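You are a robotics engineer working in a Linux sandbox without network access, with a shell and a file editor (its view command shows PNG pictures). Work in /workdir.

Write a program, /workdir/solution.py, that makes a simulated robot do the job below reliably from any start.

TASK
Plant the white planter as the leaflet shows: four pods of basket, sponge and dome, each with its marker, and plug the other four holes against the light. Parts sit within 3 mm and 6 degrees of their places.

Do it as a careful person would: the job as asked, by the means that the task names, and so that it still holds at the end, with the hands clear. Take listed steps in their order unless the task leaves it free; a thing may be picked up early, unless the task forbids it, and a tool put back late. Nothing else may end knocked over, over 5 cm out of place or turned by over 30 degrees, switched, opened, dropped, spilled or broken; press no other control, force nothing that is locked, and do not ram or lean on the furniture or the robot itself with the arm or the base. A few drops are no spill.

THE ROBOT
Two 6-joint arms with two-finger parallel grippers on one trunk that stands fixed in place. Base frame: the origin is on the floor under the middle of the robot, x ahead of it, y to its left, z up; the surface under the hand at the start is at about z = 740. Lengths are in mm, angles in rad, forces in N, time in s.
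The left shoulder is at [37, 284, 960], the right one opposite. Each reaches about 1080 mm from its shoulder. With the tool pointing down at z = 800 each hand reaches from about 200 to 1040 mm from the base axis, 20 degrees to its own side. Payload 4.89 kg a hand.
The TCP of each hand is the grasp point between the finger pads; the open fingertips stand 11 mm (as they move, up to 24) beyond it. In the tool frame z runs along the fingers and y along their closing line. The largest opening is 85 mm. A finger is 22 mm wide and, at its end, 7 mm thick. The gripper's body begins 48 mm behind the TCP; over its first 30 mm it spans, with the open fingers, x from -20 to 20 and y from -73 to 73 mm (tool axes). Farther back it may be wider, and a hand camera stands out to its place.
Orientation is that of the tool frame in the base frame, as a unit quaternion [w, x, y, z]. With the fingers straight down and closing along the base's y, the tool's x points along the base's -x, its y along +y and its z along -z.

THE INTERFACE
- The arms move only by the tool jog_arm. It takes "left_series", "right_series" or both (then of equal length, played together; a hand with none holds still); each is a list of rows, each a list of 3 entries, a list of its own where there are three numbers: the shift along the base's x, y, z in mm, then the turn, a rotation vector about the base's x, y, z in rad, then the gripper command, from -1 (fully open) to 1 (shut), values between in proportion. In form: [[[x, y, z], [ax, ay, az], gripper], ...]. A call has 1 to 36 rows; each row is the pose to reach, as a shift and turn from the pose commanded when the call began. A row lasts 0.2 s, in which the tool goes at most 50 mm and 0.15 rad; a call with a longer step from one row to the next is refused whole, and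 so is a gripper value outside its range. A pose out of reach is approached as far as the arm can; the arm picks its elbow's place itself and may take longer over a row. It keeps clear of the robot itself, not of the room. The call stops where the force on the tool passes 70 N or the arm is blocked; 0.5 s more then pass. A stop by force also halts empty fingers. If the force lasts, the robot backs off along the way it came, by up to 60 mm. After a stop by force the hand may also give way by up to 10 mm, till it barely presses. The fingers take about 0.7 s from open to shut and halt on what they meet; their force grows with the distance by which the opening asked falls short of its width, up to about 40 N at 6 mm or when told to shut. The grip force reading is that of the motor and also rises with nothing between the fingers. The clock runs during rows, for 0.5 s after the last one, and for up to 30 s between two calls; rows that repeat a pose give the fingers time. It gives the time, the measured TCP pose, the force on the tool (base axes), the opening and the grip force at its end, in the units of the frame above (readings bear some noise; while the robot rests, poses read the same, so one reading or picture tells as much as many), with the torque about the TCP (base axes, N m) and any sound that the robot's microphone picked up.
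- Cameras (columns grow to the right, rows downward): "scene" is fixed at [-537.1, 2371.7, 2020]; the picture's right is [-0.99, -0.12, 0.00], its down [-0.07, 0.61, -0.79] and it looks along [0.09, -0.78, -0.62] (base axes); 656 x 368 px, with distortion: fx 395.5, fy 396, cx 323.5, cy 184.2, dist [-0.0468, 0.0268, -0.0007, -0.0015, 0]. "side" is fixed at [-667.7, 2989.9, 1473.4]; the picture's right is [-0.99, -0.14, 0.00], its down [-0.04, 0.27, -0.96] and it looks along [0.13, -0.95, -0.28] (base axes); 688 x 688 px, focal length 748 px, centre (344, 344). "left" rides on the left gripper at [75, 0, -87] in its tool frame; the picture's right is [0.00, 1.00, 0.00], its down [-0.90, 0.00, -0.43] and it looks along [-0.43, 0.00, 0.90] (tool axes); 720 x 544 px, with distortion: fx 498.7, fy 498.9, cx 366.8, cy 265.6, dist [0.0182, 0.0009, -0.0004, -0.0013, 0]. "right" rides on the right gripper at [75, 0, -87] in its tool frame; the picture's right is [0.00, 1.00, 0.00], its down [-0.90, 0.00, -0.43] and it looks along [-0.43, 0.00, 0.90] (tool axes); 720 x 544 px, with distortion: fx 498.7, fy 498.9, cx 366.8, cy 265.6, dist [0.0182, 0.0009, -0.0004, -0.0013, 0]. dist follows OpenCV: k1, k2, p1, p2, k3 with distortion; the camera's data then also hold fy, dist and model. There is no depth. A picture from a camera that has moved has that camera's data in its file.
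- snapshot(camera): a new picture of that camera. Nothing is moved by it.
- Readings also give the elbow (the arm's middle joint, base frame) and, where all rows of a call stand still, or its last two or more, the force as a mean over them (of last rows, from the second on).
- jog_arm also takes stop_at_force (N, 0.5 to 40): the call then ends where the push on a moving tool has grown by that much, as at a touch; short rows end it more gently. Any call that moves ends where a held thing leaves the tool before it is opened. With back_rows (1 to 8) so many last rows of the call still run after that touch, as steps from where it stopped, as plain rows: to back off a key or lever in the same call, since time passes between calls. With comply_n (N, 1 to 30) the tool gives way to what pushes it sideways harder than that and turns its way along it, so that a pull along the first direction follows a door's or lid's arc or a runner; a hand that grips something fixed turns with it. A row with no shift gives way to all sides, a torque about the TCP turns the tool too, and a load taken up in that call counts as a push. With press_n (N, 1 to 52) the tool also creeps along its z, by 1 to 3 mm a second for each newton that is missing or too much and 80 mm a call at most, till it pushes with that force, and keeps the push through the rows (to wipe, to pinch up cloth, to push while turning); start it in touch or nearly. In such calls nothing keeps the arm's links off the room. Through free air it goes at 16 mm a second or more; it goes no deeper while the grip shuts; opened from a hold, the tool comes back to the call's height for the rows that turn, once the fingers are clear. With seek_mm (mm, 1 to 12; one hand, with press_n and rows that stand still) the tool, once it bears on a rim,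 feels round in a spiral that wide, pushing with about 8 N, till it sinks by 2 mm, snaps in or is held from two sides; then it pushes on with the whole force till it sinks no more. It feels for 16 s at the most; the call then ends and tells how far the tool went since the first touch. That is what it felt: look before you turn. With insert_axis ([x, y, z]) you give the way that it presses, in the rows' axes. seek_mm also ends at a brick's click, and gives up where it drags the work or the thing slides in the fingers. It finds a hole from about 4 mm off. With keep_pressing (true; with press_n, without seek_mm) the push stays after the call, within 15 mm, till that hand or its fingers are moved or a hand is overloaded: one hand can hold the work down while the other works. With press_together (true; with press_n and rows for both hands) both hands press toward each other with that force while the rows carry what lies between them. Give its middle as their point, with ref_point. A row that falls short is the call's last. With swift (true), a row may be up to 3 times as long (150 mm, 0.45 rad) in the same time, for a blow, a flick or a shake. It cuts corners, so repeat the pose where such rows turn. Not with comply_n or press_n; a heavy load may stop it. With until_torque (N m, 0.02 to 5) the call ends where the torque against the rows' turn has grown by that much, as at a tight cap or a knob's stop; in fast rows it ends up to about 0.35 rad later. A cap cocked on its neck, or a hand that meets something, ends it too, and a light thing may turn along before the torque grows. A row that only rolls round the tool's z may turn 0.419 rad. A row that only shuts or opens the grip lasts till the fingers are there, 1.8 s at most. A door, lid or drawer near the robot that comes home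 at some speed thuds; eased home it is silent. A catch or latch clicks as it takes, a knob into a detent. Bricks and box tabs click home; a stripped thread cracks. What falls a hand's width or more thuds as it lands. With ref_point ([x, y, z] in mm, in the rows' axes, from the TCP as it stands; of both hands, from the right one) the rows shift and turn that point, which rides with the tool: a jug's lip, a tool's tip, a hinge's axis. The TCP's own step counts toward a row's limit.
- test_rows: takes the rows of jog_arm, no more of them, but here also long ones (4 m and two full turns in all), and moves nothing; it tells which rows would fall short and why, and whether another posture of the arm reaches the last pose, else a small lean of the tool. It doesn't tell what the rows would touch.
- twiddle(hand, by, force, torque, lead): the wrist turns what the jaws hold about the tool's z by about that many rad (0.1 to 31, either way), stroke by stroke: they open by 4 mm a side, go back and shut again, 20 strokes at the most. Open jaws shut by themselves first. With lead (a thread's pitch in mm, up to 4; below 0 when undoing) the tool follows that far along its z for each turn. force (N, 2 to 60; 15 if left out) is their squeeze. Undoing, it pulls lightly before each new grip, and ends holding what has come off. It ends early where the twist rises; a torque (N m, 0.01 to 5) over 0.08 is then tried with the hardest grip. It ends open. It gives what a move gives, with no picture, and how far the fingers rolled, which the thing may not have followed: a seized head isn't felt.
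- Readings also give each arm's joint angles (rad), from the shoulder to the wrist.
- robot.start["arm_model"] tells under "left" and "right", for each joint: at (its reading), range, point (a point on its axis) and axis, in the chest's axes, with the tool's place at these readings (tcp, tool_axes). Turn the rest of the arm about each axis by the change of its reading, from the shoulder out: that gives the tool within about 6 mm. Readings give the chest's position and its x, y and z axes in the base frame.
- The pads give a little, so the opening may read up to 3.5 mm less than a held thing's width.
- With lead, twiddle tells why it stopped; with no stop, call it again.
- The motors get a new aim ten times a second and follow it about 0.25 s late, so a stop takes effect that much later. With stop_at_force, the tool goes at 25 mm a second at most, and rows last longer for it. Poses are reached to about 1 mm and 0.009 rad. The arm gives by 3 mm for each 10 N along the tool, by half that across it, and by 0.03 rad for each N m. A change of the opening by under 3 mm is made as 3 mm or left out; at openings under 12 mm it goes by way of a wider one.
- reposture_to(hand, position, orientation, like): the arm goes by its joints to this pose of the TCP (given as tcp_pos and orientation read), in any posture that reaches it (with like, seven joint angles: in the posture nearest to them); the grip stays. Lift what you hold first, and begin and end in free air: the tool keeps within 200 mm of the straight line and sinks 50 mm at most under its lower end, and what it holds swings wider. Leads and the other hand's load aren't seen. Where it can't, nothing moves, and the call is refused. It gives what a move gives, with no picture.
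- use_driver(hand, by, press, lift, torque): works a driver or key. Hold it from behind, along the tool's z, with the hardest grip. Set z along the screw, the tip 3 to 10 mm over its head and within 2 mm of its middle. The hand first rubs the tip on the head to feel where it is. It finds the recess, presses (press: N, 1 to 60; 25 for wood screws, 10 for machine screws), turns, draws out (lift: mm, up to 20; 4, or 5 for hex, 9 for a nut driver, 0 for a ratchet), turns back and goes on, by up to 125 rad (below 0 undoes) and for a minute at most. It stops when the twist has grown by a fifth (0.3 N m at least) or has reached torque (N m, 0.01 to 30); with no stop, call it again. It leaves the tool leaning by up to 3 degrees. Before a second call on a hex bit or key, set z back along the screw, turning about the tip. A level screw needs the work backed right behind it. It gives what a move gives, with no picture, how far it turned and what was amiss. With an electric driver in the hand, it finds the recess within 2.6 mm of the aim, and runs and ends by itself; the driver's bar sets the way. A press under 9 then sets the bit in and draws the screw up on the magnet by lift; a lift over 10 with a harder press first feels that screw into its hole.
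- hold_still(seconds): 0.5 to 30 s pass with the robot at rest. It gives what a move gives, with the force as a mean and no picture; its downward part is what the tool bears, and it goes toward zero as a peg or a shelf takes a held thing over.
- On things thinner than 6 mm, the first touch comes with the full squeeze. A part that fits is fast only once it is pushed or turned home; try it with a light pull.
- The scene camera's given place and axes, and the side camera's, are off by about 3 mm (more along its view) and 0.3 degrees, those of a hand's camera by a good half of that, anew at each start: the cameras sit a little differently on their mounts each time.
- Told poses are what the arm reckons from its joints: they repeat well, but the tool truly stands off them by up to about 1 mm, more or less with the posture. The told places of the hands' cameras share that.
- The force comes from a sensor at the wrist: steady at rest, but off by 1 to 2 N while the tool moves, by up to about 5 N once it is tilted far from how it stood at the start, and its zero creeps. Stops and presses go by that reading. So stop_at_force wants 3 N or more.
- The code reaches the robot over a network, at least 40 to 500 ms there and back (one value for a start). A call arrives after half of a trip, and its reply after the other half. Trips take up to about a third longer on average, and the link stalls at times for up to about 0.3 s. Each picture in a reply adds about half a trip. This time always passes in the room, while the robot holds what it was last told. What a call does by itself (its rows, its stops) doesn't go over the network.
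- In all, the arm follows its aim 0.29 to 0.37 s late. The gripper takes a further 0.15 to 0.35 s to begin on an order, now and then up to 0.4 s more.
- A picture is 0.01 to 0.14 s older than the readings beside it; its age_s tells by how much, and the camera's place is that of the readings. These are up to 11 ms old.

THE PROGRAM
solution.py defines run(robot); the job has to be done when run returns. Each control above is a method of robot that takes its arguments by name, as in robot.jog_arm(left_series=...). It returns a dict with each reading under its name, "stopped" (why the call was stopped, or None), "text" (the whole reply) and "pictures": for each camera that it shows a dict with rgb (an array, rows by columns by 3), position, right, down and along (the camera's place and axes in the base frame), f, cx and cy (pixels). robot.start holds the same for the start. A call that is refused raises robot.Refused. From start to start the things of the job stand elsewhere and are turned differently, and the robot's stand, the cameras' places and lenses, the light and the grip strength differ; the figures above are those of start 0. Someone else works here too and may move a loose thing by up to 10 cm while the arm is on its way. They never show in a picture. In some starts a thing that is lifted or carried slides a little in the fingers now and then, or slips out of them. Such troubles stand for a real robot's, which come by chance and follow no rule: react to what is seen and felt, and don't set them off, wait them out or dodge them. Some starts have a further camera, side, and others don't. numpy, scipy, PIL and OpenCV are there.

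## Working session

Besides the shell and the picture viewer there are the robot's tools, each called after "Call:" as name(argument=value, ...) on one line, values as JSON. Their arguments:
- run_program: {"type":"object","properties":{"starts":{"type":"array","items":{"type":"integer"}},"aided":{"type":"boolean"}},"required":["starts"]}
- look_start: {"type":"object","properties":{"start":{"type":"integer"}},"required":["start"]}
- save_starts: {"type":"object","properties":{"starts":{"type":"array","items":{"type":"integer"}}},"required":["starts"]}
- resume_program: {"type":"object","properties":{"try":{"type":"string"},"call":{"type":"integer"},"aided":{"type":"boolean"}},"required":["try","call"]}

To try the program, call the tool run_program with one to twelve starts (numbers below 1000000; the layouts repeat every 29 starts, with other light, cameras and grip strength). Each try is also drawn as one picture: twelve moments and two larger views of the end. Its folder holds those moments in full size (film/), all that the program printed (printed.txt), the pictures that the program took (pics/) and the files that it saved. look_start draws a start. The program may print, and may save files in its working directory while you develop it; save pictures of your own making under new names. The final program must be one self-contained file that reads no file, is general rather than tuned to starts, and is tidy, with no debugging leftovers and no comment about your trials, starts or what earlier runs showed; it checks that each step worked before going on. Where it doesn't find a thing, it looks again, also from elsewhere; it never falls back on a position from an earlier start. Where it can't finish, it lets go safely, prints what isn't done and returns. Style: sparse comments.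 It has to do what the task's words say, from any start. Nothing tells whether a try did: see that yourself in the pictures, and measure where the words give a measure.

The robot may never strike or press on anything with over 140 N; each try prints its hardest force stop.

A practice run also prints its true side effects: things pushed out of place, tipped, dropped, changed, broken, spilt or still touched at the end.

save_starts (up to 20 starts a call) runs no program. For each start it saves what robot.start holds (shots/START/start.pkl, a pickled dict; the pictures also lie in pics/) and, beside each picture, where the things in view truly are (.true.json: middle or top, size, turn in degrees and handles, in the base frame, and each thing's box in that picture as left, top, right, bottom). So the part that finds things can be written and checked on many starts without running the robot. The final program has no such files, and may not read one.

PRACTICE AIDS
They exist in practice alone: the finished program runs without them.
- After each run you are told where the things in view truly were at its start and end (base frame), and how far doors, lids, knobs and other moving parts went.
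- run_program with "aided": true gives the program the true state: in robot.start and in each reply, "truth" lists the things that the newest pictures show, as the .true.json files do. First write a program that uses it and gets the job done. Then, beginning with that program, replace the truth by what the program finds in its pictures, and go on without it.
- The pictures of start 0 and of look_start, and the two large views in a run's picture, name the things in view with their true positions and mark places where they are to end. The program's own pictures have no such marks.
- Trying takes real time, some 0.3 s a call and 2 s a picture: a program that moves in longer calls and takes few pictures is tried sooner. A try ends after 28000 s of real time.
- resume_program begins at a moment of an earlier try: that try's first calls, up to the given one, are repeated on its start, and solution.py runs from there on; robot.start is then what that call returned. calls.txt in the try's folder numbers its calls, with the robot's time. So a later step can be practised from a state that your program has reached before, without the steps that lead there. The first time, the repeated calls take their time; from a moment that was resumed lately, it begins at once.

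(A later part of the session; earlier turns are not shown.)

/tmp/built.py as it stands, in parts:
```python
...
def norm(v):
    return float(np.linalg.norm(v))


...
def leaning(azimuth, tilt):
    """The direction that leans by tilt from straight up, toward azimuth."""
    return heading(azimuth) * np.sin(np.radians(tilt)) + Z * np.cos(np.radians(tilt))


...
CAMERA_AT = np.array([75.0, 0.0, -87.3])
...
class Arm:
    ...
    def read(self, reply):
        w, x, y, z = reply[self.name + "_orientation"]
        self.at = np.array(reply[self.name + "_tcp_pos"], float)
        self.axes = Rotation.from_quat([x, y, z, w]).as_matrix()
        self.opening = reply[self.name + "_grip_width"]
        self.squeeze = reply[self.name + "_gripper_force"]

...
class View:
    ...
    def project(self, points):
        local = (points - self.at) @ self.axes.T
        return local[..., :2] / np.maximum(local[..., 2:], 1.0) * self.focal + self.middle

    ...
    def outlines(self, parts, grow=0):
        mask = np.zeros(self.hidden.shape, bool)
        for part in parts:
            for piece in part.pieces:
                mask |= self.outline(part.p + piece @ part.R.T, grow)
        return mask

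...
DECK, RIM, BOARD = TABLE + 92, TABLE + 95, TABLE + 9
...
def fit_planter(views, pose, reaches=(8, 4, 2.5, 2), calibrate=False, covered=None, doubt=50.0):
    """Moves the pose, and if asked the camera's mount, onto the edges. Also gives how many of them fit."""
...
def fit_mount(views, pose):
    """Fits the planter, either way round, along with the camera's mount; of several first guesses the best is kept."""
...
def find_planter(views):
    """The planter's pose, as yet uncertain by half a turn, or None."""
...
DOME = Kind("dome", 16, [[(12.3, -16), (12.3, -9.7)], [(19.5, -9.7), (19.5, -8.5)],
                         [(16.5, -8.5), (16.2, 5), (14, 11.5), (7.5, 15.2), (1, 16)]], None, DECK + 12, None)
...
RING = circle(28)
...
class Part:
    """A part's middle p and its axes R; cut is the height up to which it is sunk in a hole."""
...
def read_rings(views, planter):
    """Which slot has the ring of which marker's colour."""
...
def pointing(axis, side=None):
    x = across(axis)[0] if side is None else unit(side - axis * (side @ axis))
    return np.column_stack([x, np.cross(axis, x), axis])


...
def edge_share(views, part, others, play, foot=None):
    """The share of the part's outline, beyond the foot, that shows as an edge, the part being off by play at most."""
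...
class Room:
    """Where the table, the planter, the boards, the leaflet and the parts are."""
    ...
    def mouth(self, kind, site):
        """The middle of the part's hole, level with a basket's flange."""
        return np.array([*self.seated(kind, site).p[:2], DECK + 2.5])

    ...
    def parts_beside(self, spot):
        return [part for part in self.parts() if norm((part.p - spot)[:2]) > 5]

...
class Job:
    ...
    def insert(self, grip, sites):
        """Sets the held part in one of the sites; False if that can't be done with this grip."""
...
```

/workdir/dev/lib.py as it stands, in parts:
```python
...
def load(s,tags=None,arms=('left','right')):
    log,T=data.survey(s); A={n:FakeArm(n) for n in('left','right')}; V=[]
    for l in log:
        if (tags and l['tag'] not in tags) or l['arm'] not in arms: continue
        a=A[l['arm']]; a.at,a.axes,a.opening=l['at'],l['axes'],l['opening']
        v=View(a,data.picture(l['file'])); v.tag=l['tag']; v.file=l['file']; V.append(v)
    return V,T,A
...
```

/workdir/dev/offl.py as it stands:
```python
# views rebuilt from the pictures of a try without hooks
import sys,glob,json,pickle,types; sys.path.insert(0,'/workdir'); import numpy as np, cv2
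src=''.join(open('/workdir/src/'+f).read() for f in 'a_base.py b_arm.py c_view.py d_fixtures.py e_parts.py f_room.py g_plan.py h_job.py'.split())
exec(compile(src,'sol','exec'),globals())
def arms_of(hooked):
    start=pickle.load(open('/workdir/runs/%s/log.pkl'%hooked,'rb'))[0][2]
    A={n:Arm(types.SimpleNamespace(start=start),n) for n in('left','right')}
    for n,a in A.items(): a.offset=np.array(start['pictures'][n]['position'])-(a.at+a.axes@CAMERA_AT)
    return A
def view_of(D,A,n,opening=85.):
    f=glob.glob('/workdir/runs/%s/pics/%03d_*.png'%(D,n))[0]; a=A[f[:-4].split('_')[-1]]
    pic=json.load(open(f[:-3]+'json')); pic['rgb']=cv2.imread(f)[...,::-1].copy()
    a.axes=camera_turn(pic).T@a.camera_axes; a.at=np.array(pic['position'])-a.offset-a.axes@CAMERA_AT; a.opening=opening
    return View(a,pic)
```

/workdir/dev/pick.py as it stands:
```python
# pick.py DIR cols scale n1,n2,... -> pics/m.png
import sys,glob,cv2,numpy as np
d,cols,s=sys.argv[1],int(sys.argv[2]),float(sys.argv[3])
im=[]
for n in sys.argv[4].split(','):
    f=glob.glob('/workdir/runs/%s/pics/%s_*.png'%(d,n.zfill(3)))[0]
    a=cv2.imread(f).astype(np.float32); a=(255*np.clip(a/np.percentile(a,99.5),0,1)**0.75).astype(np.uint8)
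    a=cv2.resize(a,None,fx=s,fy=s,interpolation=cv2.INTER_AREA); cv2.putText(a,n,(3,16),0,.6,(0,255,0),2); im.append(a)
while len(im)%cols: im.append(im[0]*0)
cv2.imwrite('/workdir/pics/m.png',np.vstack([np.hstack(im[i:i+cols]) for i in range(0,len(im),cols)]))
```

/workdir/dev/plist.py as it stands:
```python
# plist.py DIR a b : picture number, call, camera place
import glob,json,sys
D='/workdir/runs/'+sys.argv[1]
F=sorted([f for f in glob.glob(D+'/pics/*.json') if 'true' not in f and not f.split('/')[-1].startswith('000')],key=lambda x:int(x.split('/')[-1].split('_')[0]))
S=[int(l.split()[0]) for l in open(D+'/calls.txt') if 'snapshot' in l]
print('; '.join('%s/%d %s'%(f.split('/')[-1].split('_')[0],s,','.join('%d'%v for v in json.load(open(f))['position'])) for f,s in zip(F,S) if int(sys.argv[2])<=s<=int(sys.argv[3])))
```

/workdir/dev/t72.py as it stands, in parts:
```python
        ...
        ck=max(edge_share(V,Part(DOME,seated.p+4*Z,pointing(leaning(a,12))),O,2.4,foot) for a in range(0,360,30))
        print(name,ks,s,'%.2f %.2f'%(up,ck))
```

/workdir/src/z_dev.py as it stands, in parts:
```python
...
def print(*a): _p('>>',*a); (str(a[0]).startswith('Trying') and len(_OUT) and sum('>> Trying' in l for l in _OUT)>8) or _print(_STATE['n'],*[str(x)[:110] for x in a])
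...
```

Call:
run_program(starts=[460,461,462,463,464,465,466,467,468,470,478,480])

```text
start 460: the program ran to its end; ended at 1259 s after 510 calls; force stops 0; side effects: none; picture: runs/068_start460/film.png
truly, at the start (base frame, mm): white planter middle [496.0, 17.0, 787.0], turned -86.0 degrees; pod basket middle [320.0, 252.0, 752.0], turned -98.0 degrees; sown peat sponge middle [390.0, 382.0, 750.0], turned 167.0 degrees; hole plug middle [376.0, -280.0, 759.0], turned -71.0 degrees; pod basket middle [473.0, 251.0, 773.0], turned -90.0 degrees; sown peat sponge middle [492.0, 355.0, 768.0], turned -154.0 degrees; pod dome middle [443.0, -246.0, 765.0], turned -127.0 degrees; hole plug middle [473.0, -317.0, 759.0], turned -65.0 degrees; pod basket middle [538.0, 217.0, 773.0], turned 7.0 degrees; sown peat sponge middle [569.0, 388.0, 750.0], turned 175.0 degrees; pod dome middle [516.0, -230.0, 765.0], turned -67.0 degrees; hole plug middle [545.0, -317.0, 759.0], turned -40.0 degrees; thyme marker middle [545.0, -384.0, 794.0], turned -90.0 degrees; pod basket middle [622.0, 152.0, 764.0], turned 96.0 degrees; sown peat sponge middle [617.0, 326.0, 768.0], turned -90.0 degrees; pod dome middle [614.0, -189.0, 759.0], turned -10.0 degrees
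truly, at the end (base frame, mm): white planter middle [496.0, 17.0, 787.0], turned -86.0 degrees; pod basket middle [535.0, -76.0, 810.0], turned 9.0 degrees; sown peat sponge middle [466.0, -9.0, 807.0], turned 87.0 degrees; hole plug middle [520.0, 139.0, 835.0], turned 95.0 degrees; pod basket middle [457.0, 134.0, 810.0], turned -116.0 degrees; sown peat sponge middle [457.0, 134.0, 807.0], turned -174.0 degrees; pod dome middle [535.0, -76.0, 844.0], turned -109.0 degrees; hole plug middle [461.0, 63.0, 835.0], turned 94.0 degrees; pod basket middle [526.0, 67.0, 810.0], turned -61.0 degrees; sown peat sponge middle [536.0, -76.0, 807.0], turned 27.0 degrees; hole plug middle [531.0, -5.0, 835.0], turned 94.0 degrees; pod basket middle [466.0, -9.0, 810.0], turned 72.0 degrees; sown peat sponge middle [526.0, 67.0, 807.0], turned -116.0 degrees; pod dome middle [457.0, 135.0, 844.0], turned -64.0 degrees; hole plug middle [472.0, -80.0, 835.0], turned -86.0 degrees; mint marker middle [537.0, -107.0, 847.0], turned -85.0 degrees
Set but not confirmed: the dome at hole 1

start 461: the program ran to its end; ended at 1245 s after 549 calls; force stops 0; side effects: none; picture: runs/068_start461/film.png
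truly, at the start (base frame, mm): white planter middle [702.0, 11.0, 787.0], turned -79.0 degrees; pod basket middle [496.0, 188.0, 755.0], turned 167.0 degrees; sown peat sponge middle [489.0, 349.0, 750.0], turned -92.0 degrees; hole plug middle [543.0, -335.0, 759.0], turned -90.0 degrees; basil marker middle [543.0, -402.0, 794.0], turned -90.0 degrees; pod basket middle [623.0, 251.0, 773.0], turned -90.0 degrees; sown peat sponge middle [603.0, 386.0, 750.0], turned 180.0 degrees; pod dome middle [600.0, -235.0, 765.0], turned -113.0 degrees; hole plug middle [615.0, -334.0, 759.0], turned -65.0 degrees; dill marker middle [615.0, -401.0, 794.0], turned -90.0 degrees; pod basket middle [695.0, 251.0, 773.0], turned -90.0 degrees; sown peat sponge middle [695.0, 326.0, 768.0], turned -90.0 degrees; pod dome middle [686.0, -261.0, 765.0], turned -90.0 degrees; hole plug middle [687.0, -334.0, 759.0], turned -40.0 degrees; thyme marker middle [687.0, -401.0, 794.0], turned -90.0 degrees; pod basket middle [767.0, 251.0, 773.0], turned -90.0 degrees
truly, at the end (base frame, mm): white planter middle [701.0, 11.0, 787.0], turned -79.0 degrees; pod basket middle [751.0, -78.0, 810.0], turned -87.0 degrees; sown peat sponge middle [674.0, -19.0, 807.0], turned 57.0 degrees; pod dome middle [675.0, -19.0, 844.0], turned -78.0 degrees; hole plug middle [711.0, 133.0, 835.0], turned 100.0 degrees; pod basket middle [649.0, 122.0, 810.0], turned -125.0 degrees; sown peat sponge middle [751.0, -78.0, 807.0], turned -85.0 degrees; pod dome middle [751.0, -78.0, 844.0], turned -101.0 degrees; hole plug middle [662.0, 52.0, 835.0], turned 101.0 degrees; pod basket middle [724.0, 63.0, 810.0], turned -110.0 degrees; sown peat sponge middle [649.0, 122.0, 807.0], turned -110.0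 degrees; pod dome middle [725.0, 63.0, 844.0], turned -64.0 degrees; hole plug middle [737.0, -7.0, 835.0], turned 101.0 degrees; pod basket middle [675.0, -19.0, 810.0], turned -110.0 degrees; sown peat sponge middle [725.0, 63.0, 807.0], turned -110.0 degrees; pod dome middle [650.0, 121.0, 844.0], turned -27.0 degrees
Trying again: the sponge is no longer where it was

start 462: the program ran to its end; ended at 1251 s after 533 calls; force stops 0; side effects: none; picture: runs/068_start462/film.png
truly, at the start (base frame, mm): white planter middle [650.0, -71.0, 787.0], turned -30.0 degrees; pod basket middle [471.0, 110.0, 752.0], turned 90.0 degrees; sown peat sponge middle [551.0, 226.0, 768.0], turned -90.0 degrees; pod dome middle [527.0, -259.0, 756.0], turned -37.0 degrees; hole plug middle [500.0, -382.0, 755.0], turned 73.0 degrees; basil marker middle [551.0, -484.0, 794.0], turned -90.0 degrees; pod basket middle [623.0, 151.0, 773.0], turned -90.0 degrees; sown peat sponge middle [589.0, 282.0, 750.0], turned -3.0 degrees; pod dome middle [622.0, -290.0, 760.0], turned 166.0 degrees; hole plug middle [623.0, -417.0, 759.0], turned -65.0 degrees; dill marker middle [623.0, -484.0, 794.0], turned -90.0 degrees; pod basket middle [695.0, 151.0, 773.0], turned -90.0 degrees; sown peat sponge middle [703.0, 295.0, 750.0], turned -17.0 degrees; pod dome middle [679.0, -339.0, 765.0], turned 92.0 degrees; hole plug middle [710.0, -428.0, 759.0], turned 91.0 degrees; thyme marker middle [695.0, -484.0, 794.0], turned -90.0 degrees
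truly, at the end (base frame, mm): white planter middle [650.0, -71.0, 787.0], turned -30.0 degrees; pod basket middle [749.0, -92.0, 810.0], turned -168.0 degrees; sown peat sponge middle [532.0, -38.0, 807.0], turned -121.0 degrees; pod dome middle [532.0, -38.0, 844.0], turned -7.0 degrees; hole plug middle [593.0, -75.0, 835.0], turned -30.0 degrees; basil marker middle [558.0, -54.0, 847.0], turned -31.0 degrees; pod basket middle [531.0, -38.0, 810.0], turned -105.0 degrees; sown peat sponge middle [749.0, -92.0, 807.0], turned 169.0 degrees; pod dome middle [749.0, -92.0, 844.0], turned 89.0 degrees; hole plug middle [718.0, -148.0, 835.0], turned -30.0 degrees; dill marker middle [652.0, -35.0, 847.0], turned -30.0 degrees; pod basket middle [626.0, -20.0, 810.0], turned -137.0 degrees; sown peat sponge middle [655.0, -111.0, 807.0], turned 167.0 degrees; pod dome middle [656.0, -110.0, 844.0], turned 100.0 degrees; hole plug middle [564.0, 16.0, 835.0], turned -30.0 degrees; thyme marker middle [682.0, -127.0, 847.0], turned -30.0 degrees
Trying again: the dome is no longer where it was
Trying again: the plug slipped out of the fingers

start 463: the program ran to its end; ended at 1097 s after 481 calls; force stops 0; side effects: none; picture: runs/068_start463/film.png
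truly, at the start (base frame, mm): white planter middle [590.0, 19.0, 787.0], turned 99.0 degrees; pod basket middle [444.0, 186.0, 755.0], turned 12.0 degrees; sown peat sponge middle [451.0, 326.0, 768.0], turned -90.0 degrees; pod dome middle [410.0, -189.0, 760.0], turned -176.0 degrees; pod basket middle [523.0, 251.0, 773.0], turned -90.0 degrees; sown peat sponge middle [523.0, 326.0, 768.0], turned -90.0 degrees; pod dome middle [491.0, -183.0, 756.0], turned -87.0 degrees; hole plug middle [523.0, -317.0, 759.0], turned -65.0 degrees; dill marker middle [523.0, -384.0, 794.0], turned -90.0 degrees; pod basket middle [595.0, 251.0, 773.0], turned -90.0 degrees; sown peat sponge middle [611.0, 383.0, 750.0], turned -38.0 degrees; pod dome middle [614.0, -188.0, 757.0], turned -101.0 degrees; hole plug middle [595.0, -317.0, 759.0], turned -40.0 degrees; thyme marker middle [595.0, -384.0, 794.0], turned -90.0 degrees; pod basket middle [667.0, 251.0, 773.0], turned -90.0 degrees; sown peat sponge middle [667.0, 326.0, 768.0], turned -90.0 degrees
truly, at the end (base frame, mm): white planter middle [590.0, 19.0, 787.0], turned 99.0 degrees; pod basket middle [639.0, -93.0, 810.0], turned 18.0 degrees; sown peat sponge middle [544.0, 110.0, 807.0], turned -110.0 degrees; pod dome middle [619.0, 49.0, 844.0], turned 105.0 degrees; hole plug middle [606.0, 121.0, 835.0], turned 99.0 degrees; pod basket middle [543.0, 109.0, 810.0], turned -111.0 degrees; sown peat sponge middle [619.0, 49.0, 807.0], turned -111.0 degrees; pod dome middle [567.0, -32.0, 844.0], turned -156.0 degrees; pod basket middle [619.0, 49.0, 810.0], turned -110.0 degrees; sown peat sponge middle [640.0, -94.0, 807.0], turned 167.0 degrees; pod dome middle [638.0, -93.0, 844.0], turned 173.0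 degrees; pod basket middle [566.0, -32.0, 810.0], turned -126.0 degrees; sown peat sponge middle [567.0, -32.0, 807.0], turned -125.0 degrees; pod dome middle [544.0, 109.0, 844.0], turned -50.0 degrees; hole plug middle [577.0, -103.0, 835.0], turned 99.0 degrees; dome board middle [559.0, -309.0, 759.0], turned -90.0 degrees
truly, parts that move: brown carton left bottom flap turns from 90 (shut) to 0 (open) degrees: 0 at the start, 0 to 0 on the way, 0 at the end; brown carton front bottom flap turns from 90 (shut) to 0 (open) degrees: 0 at the start, 0 to 0 on the way, 0 at the end; brown carton back bottom flap turns from 90 (shut) to 0 (open) degrees: 0 at the start, 0 to 0 on the way, 0 at the end

start 464: the program ran to its end; ended at 1709 s after 642 calls; force stops 0; side effects: none; picture: runs/068_start464/film.png
truly, at the start (base frame, mm): white planter middle [622.0, -26.0, 787.0], turned -92.0 degrees; pod basket middle [514.0, 239.0, 773.0], turned -110.0 degrees; sown peat sponge middle [517.0, 385.0, 750.0], turned 177.0 degrees; pod dome middle [495.0, -172.0, 756.0], turned 31.0 degrees; pod basket middle [632.0, 217.0, 773.0], turned -109.0 degrees; sown peat sponge middle [690.0, 382.0, 750.0], turned -22.0 degrees; pod dome middle [602.0, -252.0, 765.0], turned 154.0 degrees; hole plug middle [623.0, -317.0, 759.0], turned -65.0 degrees; dill marker middle [623.0, -384.0, 794.0], turned -90.0 degrees; pod basket middle [702.0, 213.0, 773.0], turned -102.0 degrees; sown peat sponge middle [695.0, 326.0, 768.0], turned -90.0 degrees; pod dome middle [695.0, -244.0, 765.0], turned -90.0 degrees; hole plug middle [695.0, -317.0, 759.0], turned -40.0 degrees; thyme marker middle [695.0, -384.0, 794.0], turned -90.0 degrees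; pod basket middle [787.0, 216.0, 773.0], turned 63.0 degrees; sown peat sponge middle [771.0, 355.0, 768.0], turned 139.0 degrees
truly, at the end (base frame, mm): white planter middle [622.0, -26.0, 787.0], turned -92.0 degrees; pod basket middle [597.0, 94.0, 810.0], turned -124.0 degrees; sown peat sponge middle [590.0, -49.0, 807.0], turned 39.0 degrees; pod dome middle [590.0, -50.0, 844.0], turned 54.0 degrees; hole plug middle [659.0, 92.0, 835.0], turned 88.0 degrees; basil marker middle [594.0, 63.0, 847.0], turned -93.0 degrees; pod basket middle [590.0, -50.0, 810.0], turned -140.0 degrees; sown peat sponge middle [656.0, 20.0, 807.0], turned 76.0 degrees; pod dome middle [651.0, -124.0, 844.0], turned 141.0 degrees; hole plug middle [593.0, 23.0, 835.0], turned 88.0 degrees; pod basket middle [656.0, 19.0, 810.0], turned -123.0 degrees; sown peat sponge middle [597.0, 94.0, 807.0], turned -111.0 degrees; pod dome middle [656.0, 19.0, 844.0], turned -50.0 degrees; hole plug middle [654.0, -52.0, 835.0], turned 87.0 degrees; pod basket middle [650.0, -124.0, 810.0], turned 41.0 degrees; sown peat sponge middle [651.0, -123.0, 807.0], turned 5.0 degrees
Trying again: the sponge slipped out of the fingers
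Trying again: the sponge slipped out of the fingers
Trying again: the basil marker slipped out of the fingers

start 465: the program ran to its end; ended at 1155 s after 496 calls; force stops 0; side effects: none; picture: runs/068_start465/film.png
truly, at the start (base frame, mm): white planter middle [546.0, 10.0, 787.0], turned -81.0 degrees; pod basket middle [359.0, 188.0, 755.0], turned -42.0 degrees; sown peat sponge middle [449.0, 360.0, 768.0], turned -55.0 degrees; pod dome middle [413.0, -203.0, 759.0], turned 73.0 degrees; hole plug middle [400.0, -305.0, 759.0], turned 132.0 degrees; basil marker middle [403.0, -398.0, 794.0], turned -91.0 degrees; pod basket middle [473.0, 251.0, 773.0], turned -90.0 degrees; sown peat sponge middle [488.0, 382.0, 750.0], turned -157.0 degrees; pod dome middle [479.0, -260.0, 765.0], turned -91.0 degrees; hole plug middle [477.0, -333.0, 759.0], turned -66.0 degrees; dill marker middle [475.0, -400.0, 794.0], turned -91.0 degrees; pod basket middle [545.0, 251.0, 773.0], turned -90.0 degrees; sown peat sponge middle [545.0, 326.0, 768.0], turned -90.0 degrees; pod dome middle [551.0, -234.0, 765.0], turned -69.0 degrees; hole plug middle [549.0, -335.0, 759.0], turned -41.0 degrees; thyme marker middle [547.0, -402.0, 794.0], turned -91.0 degrees
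truly, at the end (base frame, mm): white planter middle [546.0, 10.0, 787.0], turned -81.0 degrees; pod basket middle [594.0, -80.0, 810.0], turned -14.0 degrees; sown peat sponge middle [497.0, 123.0, 807.0], turned -77.0 degrees; hole plug middle [558.0, 133.0, 835.0], turned -81.0 degrees; pod basket middle [496.0, 123.0, 810.0], turned -110.0 degrees; sown peat sponge middle [593.0, -80.0, 807.0], turned 133.0 degrees; pod dome middle [520.0, -19.0, 844.0], turned -68.0 degrees; hole plug middle [507.0, 51.0, 835.0], turned 100.0 degrees; dill marker middle [575.0, 31.0, 847.0], turned -82.0 degrees; pod basket middle [570.0, 62.0, 810.0], turned -111.0 degrees; sown peat sponge middle [570.0, 62.0, 807.0], turned -110.0 degrees; pod dome middle [594.0, -79.0, 844.0], turned -46.0 degrees; hole plug middle [581.0, -9.0, 835.0], turned 100.0 degrees; pod basket middle [520.0, -20.0, 810.0], turned -126.0 degrees; sown peat sponge middle [520.0, -19.0, 807.0], turned -125.0 degrees; pod dome middle [497.0, 123.0, 844.0], turned -53.0 degrees

start 466: the program ran to its end; ended at 1182 s after 473 calls; force stops 0; side effects: none; picture: runs/068_start466/film.png
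truly, at the start (base frame, mm): white planter middle [505.0, -2.0, 787.0], turned -65.0 degrees; pod basket middle [398.0, 217.0, 773.0], turned -112.0 degrees; sown peat sponge middle [370.0, 308.0, 768.0], turned -43.0 degrees; pod dome middle [360.0, -265.0, 765.0], turned 50.0 degrees; hole plug middle [401.0, -327.0, 759.0], turned -86.0 degrees; basil marker middle [406.0, -394.0, 794.0], turned -86.0 degrees; pod basket middle [473.0, 251.0, 773.0], turned -90.0 degrees; sown peat sponge middle [473.0, 326.0, 768.0], turned -90.0 degrees; pod dome middle [468.0, -250.0, 765.0], turned -86.0 degrees; hole plug middle [473.0, -322.0, 759.0], turned -61.0 degrees; dill marker middle [477.0, -389.0, 794.0], turned -86.0 degrees; pod basket middle [550.0, 285.0, 773.0], turned 76.0 degrees; sown peat sponge middle [538.0, 386.0, 750.0], turned 19.0 degrees; pod dome middle [540.0, -245.0, 765.0], turned -86.0 degrees; hole plug middle [545.0, -317.0, 759.0], turned -36.0 degrees; thyme marker middle [549.0, -384.0, 794.0], turned -86.0 degrees
truly, at the end (base frame, mm): white planter middle [505.0, -2.0, 787.0], turned -65.0 degrees; pod basket middle [425.0, 93.0, 810.0], turned -126.0 degrees; sown peat sponge middle [425.0, 94.0, 807.0], turned -53.0 degrees; pod dome middle [486.0, -37.0, 844.0], turned 76.0 degrees; hole plug middle [483.0, 120.0, 835.0], turned -65.0 degrees; basil marker middle [439.0, 65.0, 847.0], turned -65.0 degrees; pod basket middle [514.0, 54.0, 810.0], turned -110.0 degrees; sown peat sponge middle [514.0, 53.0, 807.0], turned -110.0 degrees; pod dome middle [575.0, -75.0, 844.0], turned -60.0 degrees; hole plug middle [456.0, 28.0, 835.0], turned 116.0 degrees; dill marker middle [527.0, 27.0, 847.0], turned -65.0 degrees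; pod basket middle [486.0, -37.0, 810.0], turned 34.0 degrees; sown peat sponge middle [574.0, -77.0, 807.0], turned -55.0 degrees; pod dome middle [425.0, 94.0, 844.0], turned -44.0 degrees; hole plug middle [517.0, -103.0, 835.0], turned -65.0 degrees; thyme marker middle [499.0, -66.0, 847.0], turned -65.0 degrees

start 467: the program ran to its end; ended at 1147 s after 525 calls; force stops 0; side effects: none; picture: runs/068_start467/film.png
truly, at the start (base frame, mm): white planter middle [717.0, -12.0, 787.0], turned 103.0 degrees; pod basket middle [517.0, 259.0, 752.0], turned 70.0 degrees; sown peat sponge middle [582.0, 286.0, 768.0], turned -5.0 degrees; pod dome middle [568.0, -119.0, 757.0], turned -170.0 degrees; hole plug middle [544.0, -309.0, 751.0], turned -63.0 degrees; basil marker middle [601.0, -384.0, 794.0], turned -90.0 degrees; pod basket middle [673.0, 251.0, 773.0], turned -90.0 degrees; sown peat sponge middle [646.0, 356.0, 768.0], turned -56.0 degrees; pod dome middle [644.0, -249.0, 765.0], turned -64.0 degrees; hole plug middle [673.0, -317.0, 759.0], turned -65.0 degrees; dill marker middle [673.0, -384.0, 794.0], turned -90.0 degrees; pod basket middle [745.0, 251.0, 773.0], turned -90.0 degrees; sown peat sponge middle [745.0, 326.0, 768.0], turned -90.0 degrees; pod dome middle [745.0, -244.0, 765.0], turned -90.0 degrees; hole plug middle [745.0, -317.0, 759.0], turned -40.0 degrees; thyme marker middle [745.0, -384.0, 794.0], turned -90.0 degrees
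truly, at the end (base frame, mm): white planter middle [717.0, -12.0, 787.0], turned 103.0 degrees; pod basket middle [697.0, -65.0, 810.0], turned -162.0 degrees; sown peat sponge middle [775.0, -120.0, 807.0], turned -28.0 degrees; pod dome middle [743.0, 20.0, 844.0], turned -177.0 degrees; hole plug middle [726.0, 89.0, 835.0], turned 103.0 degrees; basil marker middle [767.0, -90.0, 847.0], turned 102.0 degrees; pod basket middle [665.0, 76.0, 810.0], turned -107.0 degrees; sown peat sponge middle [664.0, 76.0, 807.0], turned -74.0 degrees; pod dome middle [697.0, -64.0, 844.0], turned -51.0 degrees; hole plug middle [680.0, 5.0, 835.0], turned 103.0 degrees; dill marker middle [689.0, -34.0, 847.0], turned 103.0 degrees; pod basket middle [742.0, 20.0, 810.0], turned -107.0 degrees; sown peat sponge middle [743.0, 20.0, 807.0], turned -107.0 degrees; pod dome middle [775.0, -120.0, 844.0], turned -77.0 degrees; hole plug middle [758.0, -50.0, 835.0], turned 103.0 degrees; thyme marker middle [735.0, 50.0, 847.0], turned 103.0 degrees

start 468: the program ran to its end; ended at 1162 s after 498 calls; force stops 0; side effects: none; picture: runs/068_start468/film.png
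truly, at the start (base frame, mm): white planter middle [592.0, 8.0, 787.0], turned 9.0 degrees; pod basket middle [468.0, 247.0, 773.0], turned 24.0 degrees; sown peat sponge middle [519.0, 360.0, 768.0], turned -4.0 degrees; pod dome middle [437.0, -223.0, 756.0], turned 63.0 degrees; hole plug middle [501.0, -317.0, 759.0], turned -90.0 degrees; basil marker middle [501.0, -384.0, 794.0], turned -90.0 degrees; pod basket middle [573.0, 251.0, 773.0], turned -90.0 degrees; sown peat sponge middle [573.0, 326.0, 768.0], turned -90.0 degrees; pod dome middle [551.0, -188.0, 760.0], turned 110.0 degrees; hole plug middle [564.0, -284.0, 759.0], turned -88.0 degrees; dill marker middle [573.0, -384.0, 794.0], turned -90.0 degrees; pod basket middle [645.0, 251.0, 773.0], turned -90.0 degrees; sown peat sponge middle [645.0, 326.0, 768.0], turned -90.0 degrees; pod dome middle [604.0, -189.0, 759.0], turned 172.0 degrees; hole plug middle [641.0, -285.0, 759.0], turned -117.0 degrees; thyme marker middle [645.0, -384.0, 794.0], turned -90.0 degrees
truly, at the end (base frame, mm): white planter middle [592.0, 8.0, 787.0], turned 9.0 degrees; pod basket middle [480.0, -42.0, 810.0], turned -11.0 degrees; sown peat sponge middle [480.0, -42.0, 807.0], turned -29.0 degrees; hole plug middle [611.0, 43.0, 835.0], turned -171.0 degrees; pod basket middle [541.0, 32.0, 810.0], turned -111.0 degrees; sown peat sponge middle [542.0, 31.0, 807.0], turned -111.0 degrees; pod dome middle [682.0, 55.0, 844.0], turned 78.0 degrees; pod basket middle [682.0, 54.0, 810.0], turned -111.0 degrees; sown peat sponge middle [682.0, 54.0, 807.0], turned -112.0 degrees; hole plug middle [693.0, -9.0, 835.0], turned -172.0 degrees; thyme marker middle [652.0, -15.0, 847.0], turned 9.0 degrees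; pod basket middle [622.0, -20.0, 810.0], turned -171.0 degrees; sown peat sponge middle [622.0, -20.0, 807.0], turned -111.0 degrees; pod dome middle [622.0, -20.0, 844.0], turned -66.0 degrees; mint marker middle [713.0, 59.0, 847.0], turned 8.0 degrees; dome board middle [609.0, -309.0, 759.0], turned -90.0 degrees

start 470: the program ran to its end; ended at 1297 s after 581 calls; force stops 0; side effects: none; picture: runs/068_start470/film.png
truly, at the start (base frame, mm): white planter middle [525.0, 19.0, 787.0], turned -104.0 degrees; pod basket middle [451.0, 251.0, 773.0], turned -90.0 degrees; sown peat sponge middle [451.0, 326.0, 768.0], turned -90.0 degrees; pod dome middle [452.0, -230.0, 765.0], turned -95.0 degrees; hole plug middle [415.0, -293.0, 759.0], turned -28.0 degrees; basil marker middle [441.0, -370.0, 794.0], turned -95.0 degrees; pod basket middle [523.0, 251.0, 773.0], turned -90.0 degrees; sown peat sponge middle [490.0, 390.0, 750.0], turned -173.0 degrees; pod dome middle [524.0, -236.0, 765.0], turned -95.0 degrees; hole plug middle [518.0, -309.0, 759.0], turned -70.0 degrees; dill marker middle [512.0, -376.0, 794.0], turned -95.0 degrees; pod basket middle [595.0, 251.0, 773.0], turned -90.0 degrees; sown peat sponge middle [589.0, 382.0, 750.0], turned 1.0 degrees; pod dome middle [618.0, -184.0, 756.0], turned 95.0 degrees; hole plug middle [590.0, -315.0, 759.0], turned -45.0 degrees; thyme marker middle [584.0, -382.0, 794.0], turned -95.0 degrees
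truly, at the end (base frame, mm): white planter middle [525.0, 19.0, 787.0], turned -104.0 degrees; pod basket middle [524.0, 143.0, 810.0], turned -104.0 degrees; sown peat sponge middle [523.0, 143.0, 807.0], turned -104.0 degrees; pod dome middle [489.0, 3.0, 844.0], turned -66.0 degrees; hole plug middle [471.0, -67.0, 835.0], turned 77.0 degrees; basil marker middle [516.0, 112.0, 847.0], turned -104.0 degrees; pod basket middle [489.0, 2.0, 810.0], turned -139.0 degrees; sown peat sponge middle [533.0, -82.0, 807.0], turned 66.0 degrees; pod dome middle [534.0, -83.0, 844.0], turned -70.0 degrees; hole plug middle [506.0, 73.0, 835.0], turned 76.0 degrees; dill marker middle [560.0, 28.0, 847.0], turned -104.0 degrees; pod basket middle [568.0, 57.0, 810.0], turned -117.0 degrees; sown peat sponge middle [568.0, 57.0, 807.0], turned -121.0 degrees; pod dome middle [569.0, 58.0, 844.0], turned 31.0 degrees; hole plug middle [585.0, 128.0, 835.0], turned 77.0 degrees; thyme marker middle [481.0, -27.0, 847.0], turned -104.0 degrees
Trying again: the dome is no longer where it was
Trying again: the plug slipped out of the fingers

start 478: the program ran to its end; ended at 1376 s after 631 calls; force stops 0; side effects: none; picture: runs/068_start478/film.png
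truly, at the start (base frame, mm): white planter middle [557.0, -22.0, 787.0], turned -33.0 degrees; pod basket middle [451.0, 201.0, 773.0], turned -90.0 degrees; sown peat sponge middle [420.0, 280.0, 768.0], turned -93.0 degrees; pod dome middle [421.0, -226.0, 756.0], turned 33.0 degrees; hole plug middle [442.0, -387.0, 759.0], turned 81.0 degrees; basil marker middle [464.0, -438.0, 794.0], turned -91.0 degrees; pod basket middle [523.0, 201.0, 773.0], turned -90.0 degrees; sown peat sponge middle [523.0, 276.0, 768.0], turned -90.0 degrees; pod dome middle [539.0, -300.0, 765.0], turned -91.0 degrees; hole plug middle [538.0, -373.0, 759.0], turned -66.0 degrees; dill marker middle [536.0, -440.0, 794.0], turned -91.0 degrees; pod basket middle [595.0, 201.0, 773.0], turned -90.0 degrees; sown peat sponge middle [612.0, 331.0, 750.0], turned -10.0 degrees; pod dome middle [503.0, -222.0, 756.0], turned 78.0 degrees; hole plug middle [610.0, -375.0, 759.0], turned -41.0 degrees; thyme marker middle [608.0, -442.0, 794.0], turned -91.0 degrees
truly, at the end (base frame, mm): white planter middle [557.0, -22.0, 787.0], turned -33.0 degrees; pod basket middle [440.0, 17.0, 810.0], turned -123.0 degrees; sown peat sponge middle [440.0, 18.0, 807.0], turned -128.0 degrees; pod dome middle [440.0, 17.0, 844.0], turned 71.0 degrees; hole plug middle [622.0, -101.0, 835.0], turned -33.0 degrees; pod basket middle [536.0, 30.0, 810.0], turned -123.0 degrees; sown peat sponge middle [536.0, 30.0, 807.0], turned -122.0 degrees; pod dome middle [536.0, 31.0, 844.0], turned -65.0 degrees; hole plug middle [596.0, -8.0, 835.0], turned -33.0 degrees; pod basket middle [561.0, -61.0, 810.0], turned -123.0 degrees; sown peat sponge middle [656.0, -48.0, 807.0], turned -118.0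 degrees; pod dome middle [561.0, -61.0, 844.0], turned 104.0 degrees; hole plug middle [476.0, 70.0, 835.0], turned -33.0 degrees; thyme marker middle [587.0, -79.0, 847.0], turned -33.0 degrees; pod basket middle [656.0, -47.0, 810.0], turned -123.0 degrees; sown peat sponge middle [561.0, -62.0, 807.0], turned -123.0 degrees
Trying again: the plug slipped out of the fingers

start 480: the program ran to its end; ended at 1503 s after 578 calls; force stops 0; side effects: none; picture: runs/068_start480/film.png
truly, at the start (base frame, mm): white planter middle [649.0, -50.0, 787.0], turned -95.0 degrees; pod basket middle [518.0, 189.0, 773.0], turned 35.0 degrees; sown peat sponge middle [483.0, 285.0, 750.0], turned 94.0 degrees; pod basket middle [623.0, 201.0, 773.0], turned -90.0 degrees; sown peat sponge middle [651.0, 333.0, 750.0], turned 162.0 degrees; pod dome middle [623.0, -294.0, 765.0], turned -90.0 degrees; hole plug middle [604.0, -368.0, 759.0], turned 115.0 degrees; dill marker middle [623.0, -434.0, 794.0], turned -90.0 degrees; pod basket middle [700.0, 168.0, 773.0], turned 139.0 degrees; sown peat sponge middle [691.0, 331.0, 750.0], turned 0.0 degrees; pod dome middle [682.0, -263.0, 765.0], turned 11.0 degrees; hole plug middle [695.0, -367.0, 759.0], turned -40.0 degrees; thyme marker middle [695.0, -434.0, 794.0], turned -90.0 degrees; pod basket middle [788.0, 134.0, 755.0], turned -9.0 degrees; sown peat sponge middle [767.0, 276.0, 768.0], turned -90.0 degrees; pod dome middle [739.0, -300.0, 765.0], turned 179.0 degrees
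truly, at the end (base frame, mm): white planter middle [654.0, -47.0, 787.0], turned -94.0 degrees; pod basket middle [629.0, 73.0, 810.0], turned 21.0 degrees; sown peat sponge middle [621.0, -70.0, 807.0], turned -85.0 degrees; pod dome middle [679.0, -145.0, 844.0], turned -55.0 degrees; hole plug middle [693.0, 71.0, 835.0], turned -93.0 degrees; pod basket middle [621.0, -70.0, 810.0], turned -124.0 degrees; sown peat sponge middle [680.0, -146.0, 807.0], turned -31.0 degrees; pod dome middle [622.0, -70.0, 844.0], turned -63.0 degrees; pod basket middle [689.0, -2.0, 810.0], turned 87.0 degrees; sown peat sponge middle [689.0, -1.0, 807.0], turned -170.0 degrees; pod dome middle [690.0, -2.0, 844.0], turned 78.0 degrees; hole plug middle [684.0, -73.0, 835.0], turned 86.0 degrees; thyme marker middle [618.0, -100.0, 847.0], turned -94.0 degrees; pod basket middle [680.0, -145.0, 810.0], turned -135.0 degrees; sown peat sponge middle [628.0, 72.0, 807.0], turned -123.0 degrees; pod dome middle [629.0, 72.0, 844.0], turned -153.0 degrees
Trying again: the dome is no longer where it was
Trying again: the planter is no longer where it was
```

```bash
cd /workdir; cat dev/end.py; python dev/end.py 068
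```

```text
# end.py RUN [a b]: the last wide inspection view of each try -> pics/m.png
import glob,sys,json,cv2,numpy as np
im=[]; D=sorted(glob.glob('/workdir/runs/%s*'%sys.argv[1]))
if len(sys.argv)>2: D=D[int(sys.argv[2]):int(sys.argv[3])]
for d in D:
    F=sorted(glob.glob(d+'/pics/*.json'),key=lambda x:int(x.split('/')[-1].split('_')[0]))
    W=[f for f in F if 'true' not in f and 1085<json.load(open(f))['position'][2]<1230]
    a=cv2.imread(W[-1].replace('.json','.png'))[30:370,90:650][::-1,::-1].astype(np.float32)
    a=(255*np.clip(a/np.percentile(a,99),0,1)**0.75).astype(np.uint8)
    a=cv2.resize(a,None,fx=.92,fy=.92,interpolation=cv2.INTER_AREA); cv2.putText(a,d[-3:],(3,16),0,.6,(0,255,0),2); im.append(a)
while len(im)%3: im.append(im[0]*0)
cv2.imwrite('/workdir/pics/m.png',np.vstack([np.hstack(im[i:i+3]) for i in range(0,len(im),3)]))
```

View /workdir/pics/m.png

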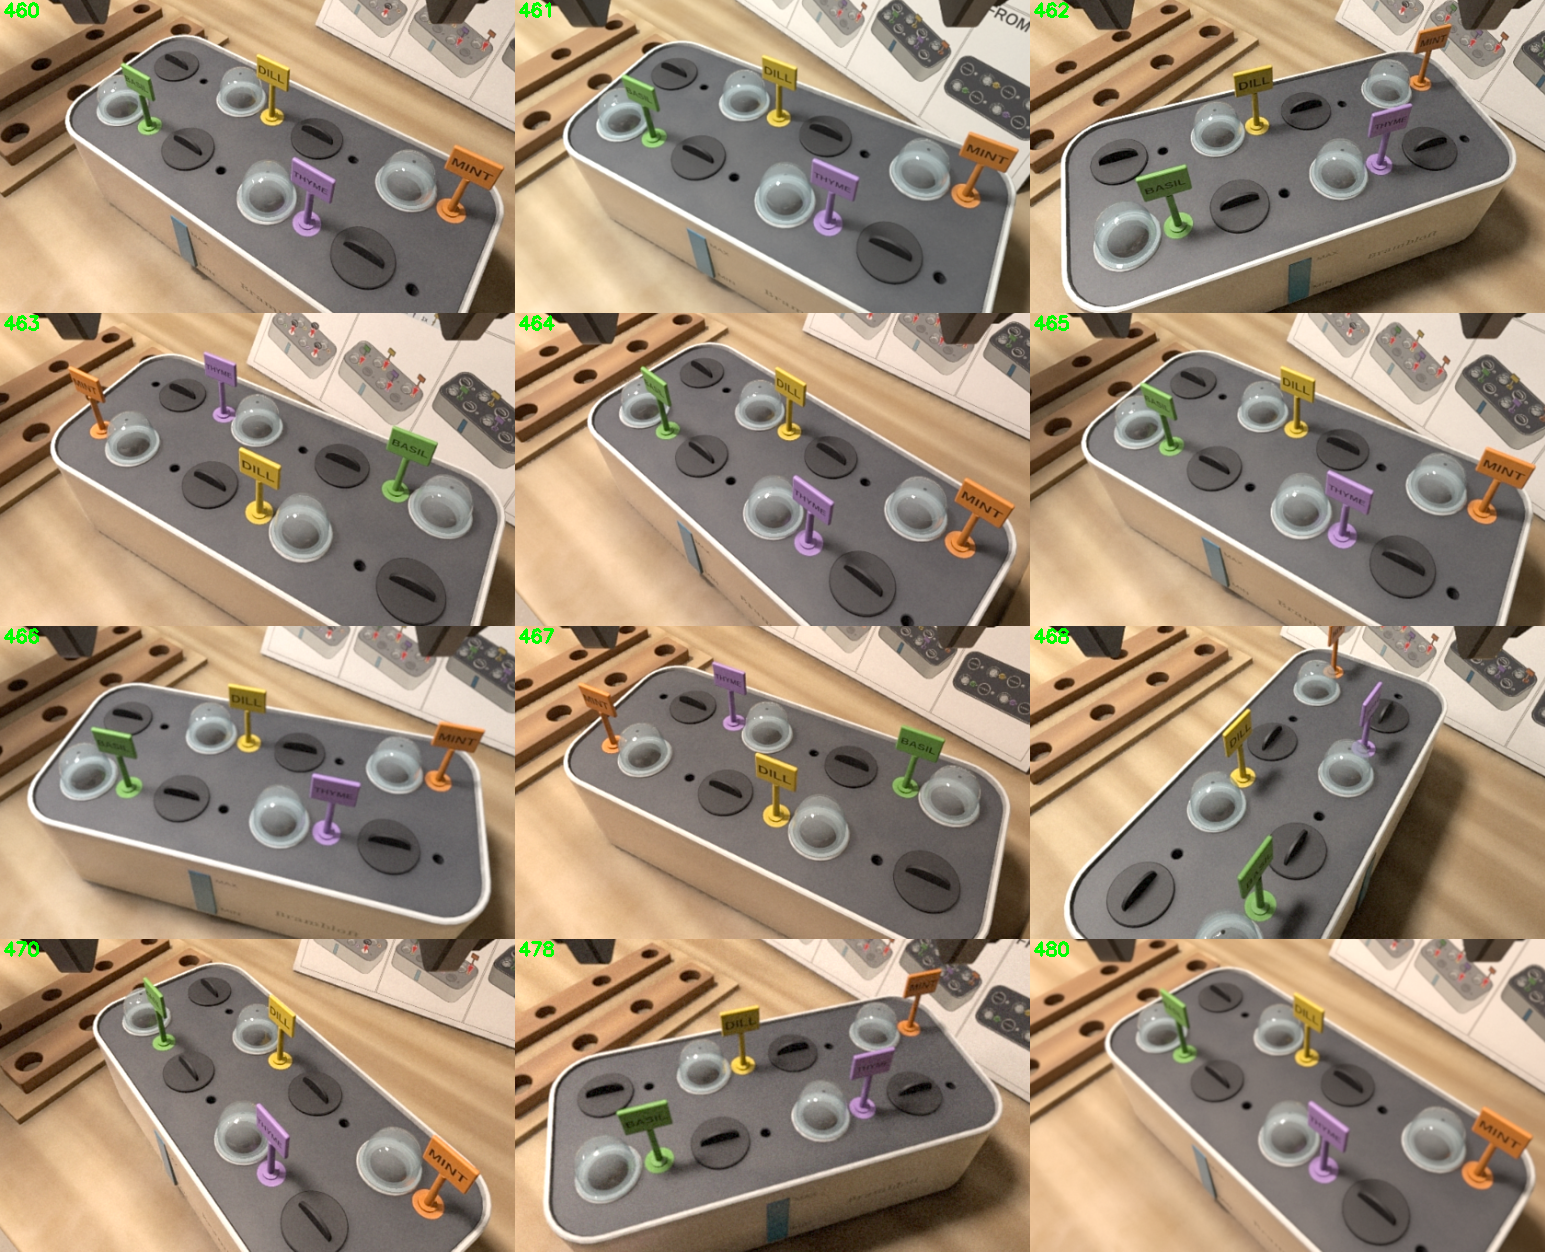

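Call:
save_starts(starts=[480,460])

```text
shots/480: start.pkl, pics/000_scene.true.json, pics/000_right.true.json, pics/000_left.true.json, pics/000_side.true.json
shots/460: start.pkl, pics/000_scene.true.json, pics/000_right.true.json, pics/000_left.true.json, pics/000_side.true.json
```

```bash
cd /workdir; cat > dev/t76.py <<'EOF'
# planter pose through an unhooked try
import sys; sys.path.insert(0,'/workdir/dev')
from offl import *
D=sys.argv[1]; s=D.split('start')[1]
start=pickle.load(open('/workdir/shots/%s/start.pkl'%s,'rb'))
A={n:Arm(types.SimpleNamespace(start=start),n) for n in('left','right')}
for n,a in A.items(): a.offset=np.array(start['pictures'][n]['position'])-(a.at+a.axes@CAMERA_AT)
F=sorted([f for f in glob.glob('/workdir/runs/'+D+'/pics/*.json') if 'true' not in f and not f.split('/')[-1].startswith('000')],key=lambda x:int(x.split('/')[-1].split('_')[0]))
N=[int(f.split('/')[-1].split('_')[0]) for f in F]
S=[int(l.split()[0]) for l in open('/workdir/runs/'+D+'/calls.txt') if 'snapshot' in l]
pose=find_planter([view_of(D,A,n) for n in N[:4]])
pose,c=fit_mount([view_of(D,A,n) for n in N[4:7]],pose); pose,c=fit_mount([view_of(D,A,n) for n in N[10:13]],pose); print(pose.round(1),c)
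if __name__=='__main__':
  last=pose; out=[]
  for n,k in list(zip(N,S))[13:]:
    v=view_of(D,A,n)
    c=v.project(np.array([*pose[:2],DECK]))
    if not(-100<c[0]<820 and -100<c[1]<640): continue
    p,cnt=fit_planter([v],last,(8,4,2.5,2),doubt=10)
    if cnt>70:
        out.append('%d/%d%s'%(n,k,'' if norm(p-last)<1.2 else str(p.round(1)))); last=p
  print(' '.join(out))
EOF
timeout 570 python dev/t76.py 068_start480
```

```text
[648.3 -51.  265.5] 906
47/35 49/37 69/52 92/71 116/91 142/113 149/119 151/121 168/136 212/175 254/214 284/242 287/244 318/273[648.9 -50.  265.3] 337/291 359/312 415/365 421/371 423/373 459/407[653.2 -46.6 266.2] 461/409 498/444 519/464 539/483 546/490 548/492 565/508 585/528 606/548 627/568 634/575 636/577
```

```bash
cd /workdir; python dev/plist.py 068_start480 372 412; sed -n '373,410p' runs/068_start480/calls.txt | awk '{printf "%s:%s%s ", $1,$2,substr($4,1,1)}'; python dev/pick.py 068_start480 4 0.5 $(python dev/plist.py 068_start480 374 410 | tr ';' '\n' | awk -F/ '{printf "%d,", $1}' | sed 's/,$//')
```

```text
423/373 488,-185,1100; 426/375 383,-280,892; 428/377 563,-248,894; 430/379 478,-346,950; 432/381 385,-411,915; 435/384 471,-299,905; 442/391 607,-406,958; 445/393 682,-8,978; 451/399 684,73,1016; 453/401 682,-9,977; 459/407 560,22,1257; 461/409 560,-123,1257; 464/411 408,-349,904
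373:949.5s 374:956.1j 375:956.4s 376:961.8j 377:962.2s 378:968.1j 379:968.5s 380:975.2j 381:975.6s 382:980.7j 383:985.3j 384:985.7s 385:987.7j 386:990.1j 387:991.9j 388:995.1j 389:999.3j 390:1001.9j 391:1002.2s 392:1008.2j 393:1008.6s 394:1011.0j 395:1013.5j 396:1031.1j 397:1033.1j 398:1035.3j 399:1035.6s 400:1037.9j 401:1038.3s 402:1044.8j 403:1047.8j 404:1049.7j 405:1051.7j 406:1055.1j 407:1055.5s 408:1059.6j 409:1060.0s 410:1064.2j 
```

View /workdir/pics/m.png

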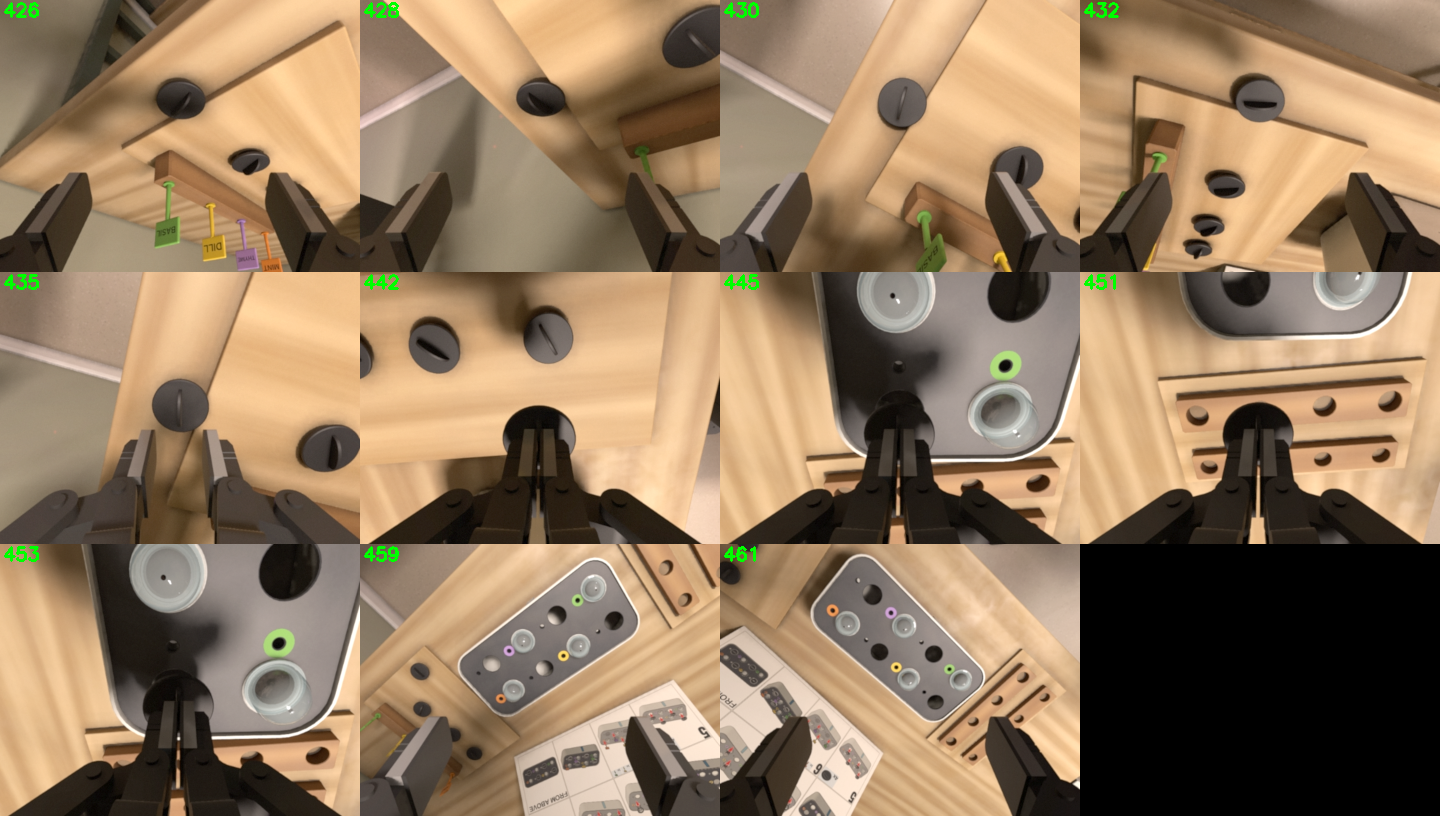

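```bash
cd /workdir; python dev/plist.py 068_start460 492 520; cat > dev/t77.py <<'EOF'
exec(open('/workdir/dev/t76.py').read().split("if __name__")[0])
col=read_rings([view_of(D,A,n) for n in N[10:13]],pose)
r=Room.__new__(Room); r.planter=pose; r.loose=[]; r.set={(k,s) for k in('basket','sponge','dome') for s in col.values()}|set(col.items())|{('plug',s) for s in range(8) if s not in col.values()}
ims=[]
for g in sys.argv[2:]:
    V=[view_of(D,A,int(n)) for n in g.split(',')]
    seated=r.seated(DOME,0); foot=r.mouth(DOME,0)+23.5*RING; O=r.parts_beside(seated.p)
    print(g,'%.2f %.2f'%(edge_share(V,seated,O,2.4,foot),max(edge_share(V,Part(DOME,seated.p+4*Z,pointing(leaning(a,12))),O,2.4,foot) for a in range(0,360,30))),[round(edge_share([v],seated,O,2.4,foot),2) for v in V])
    for v in V:
        im=np.clip(255*(v.rgb/np.percentile(v.rgb,99.5))**.75,0,255).astype(np.uint8); m=v.outlines([seated]).astype(np.uint8); im[(m>cv2.erode(m,np.ones((3,3))))&(np.indices(m.shape).sum(0)%4==0)]=(255,0,0)
        c=v.project(seated.p).astype(int); h=int(45*500/norm(v.at-seated.p)); im=np.pad(im,((200,200),(200,200),(0,0))); ims.append(cv2.resize(im[c[1]+200-h:c[1]+200+h,c[0]+200-h:c[0]+200+h],(220,220)))
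cv2.imwrite('/workdir/pics/m.png',np.hstack(ims)[...,::-1])
EOF
```

```text
549/496 337,153,1100; 551/498 336,-116,1100; 553/500 322,134,983; 556/503 590,134,984; 558/505 438,31,1048; 560/507 351,134,1048; 562/509 437,238,1048
```

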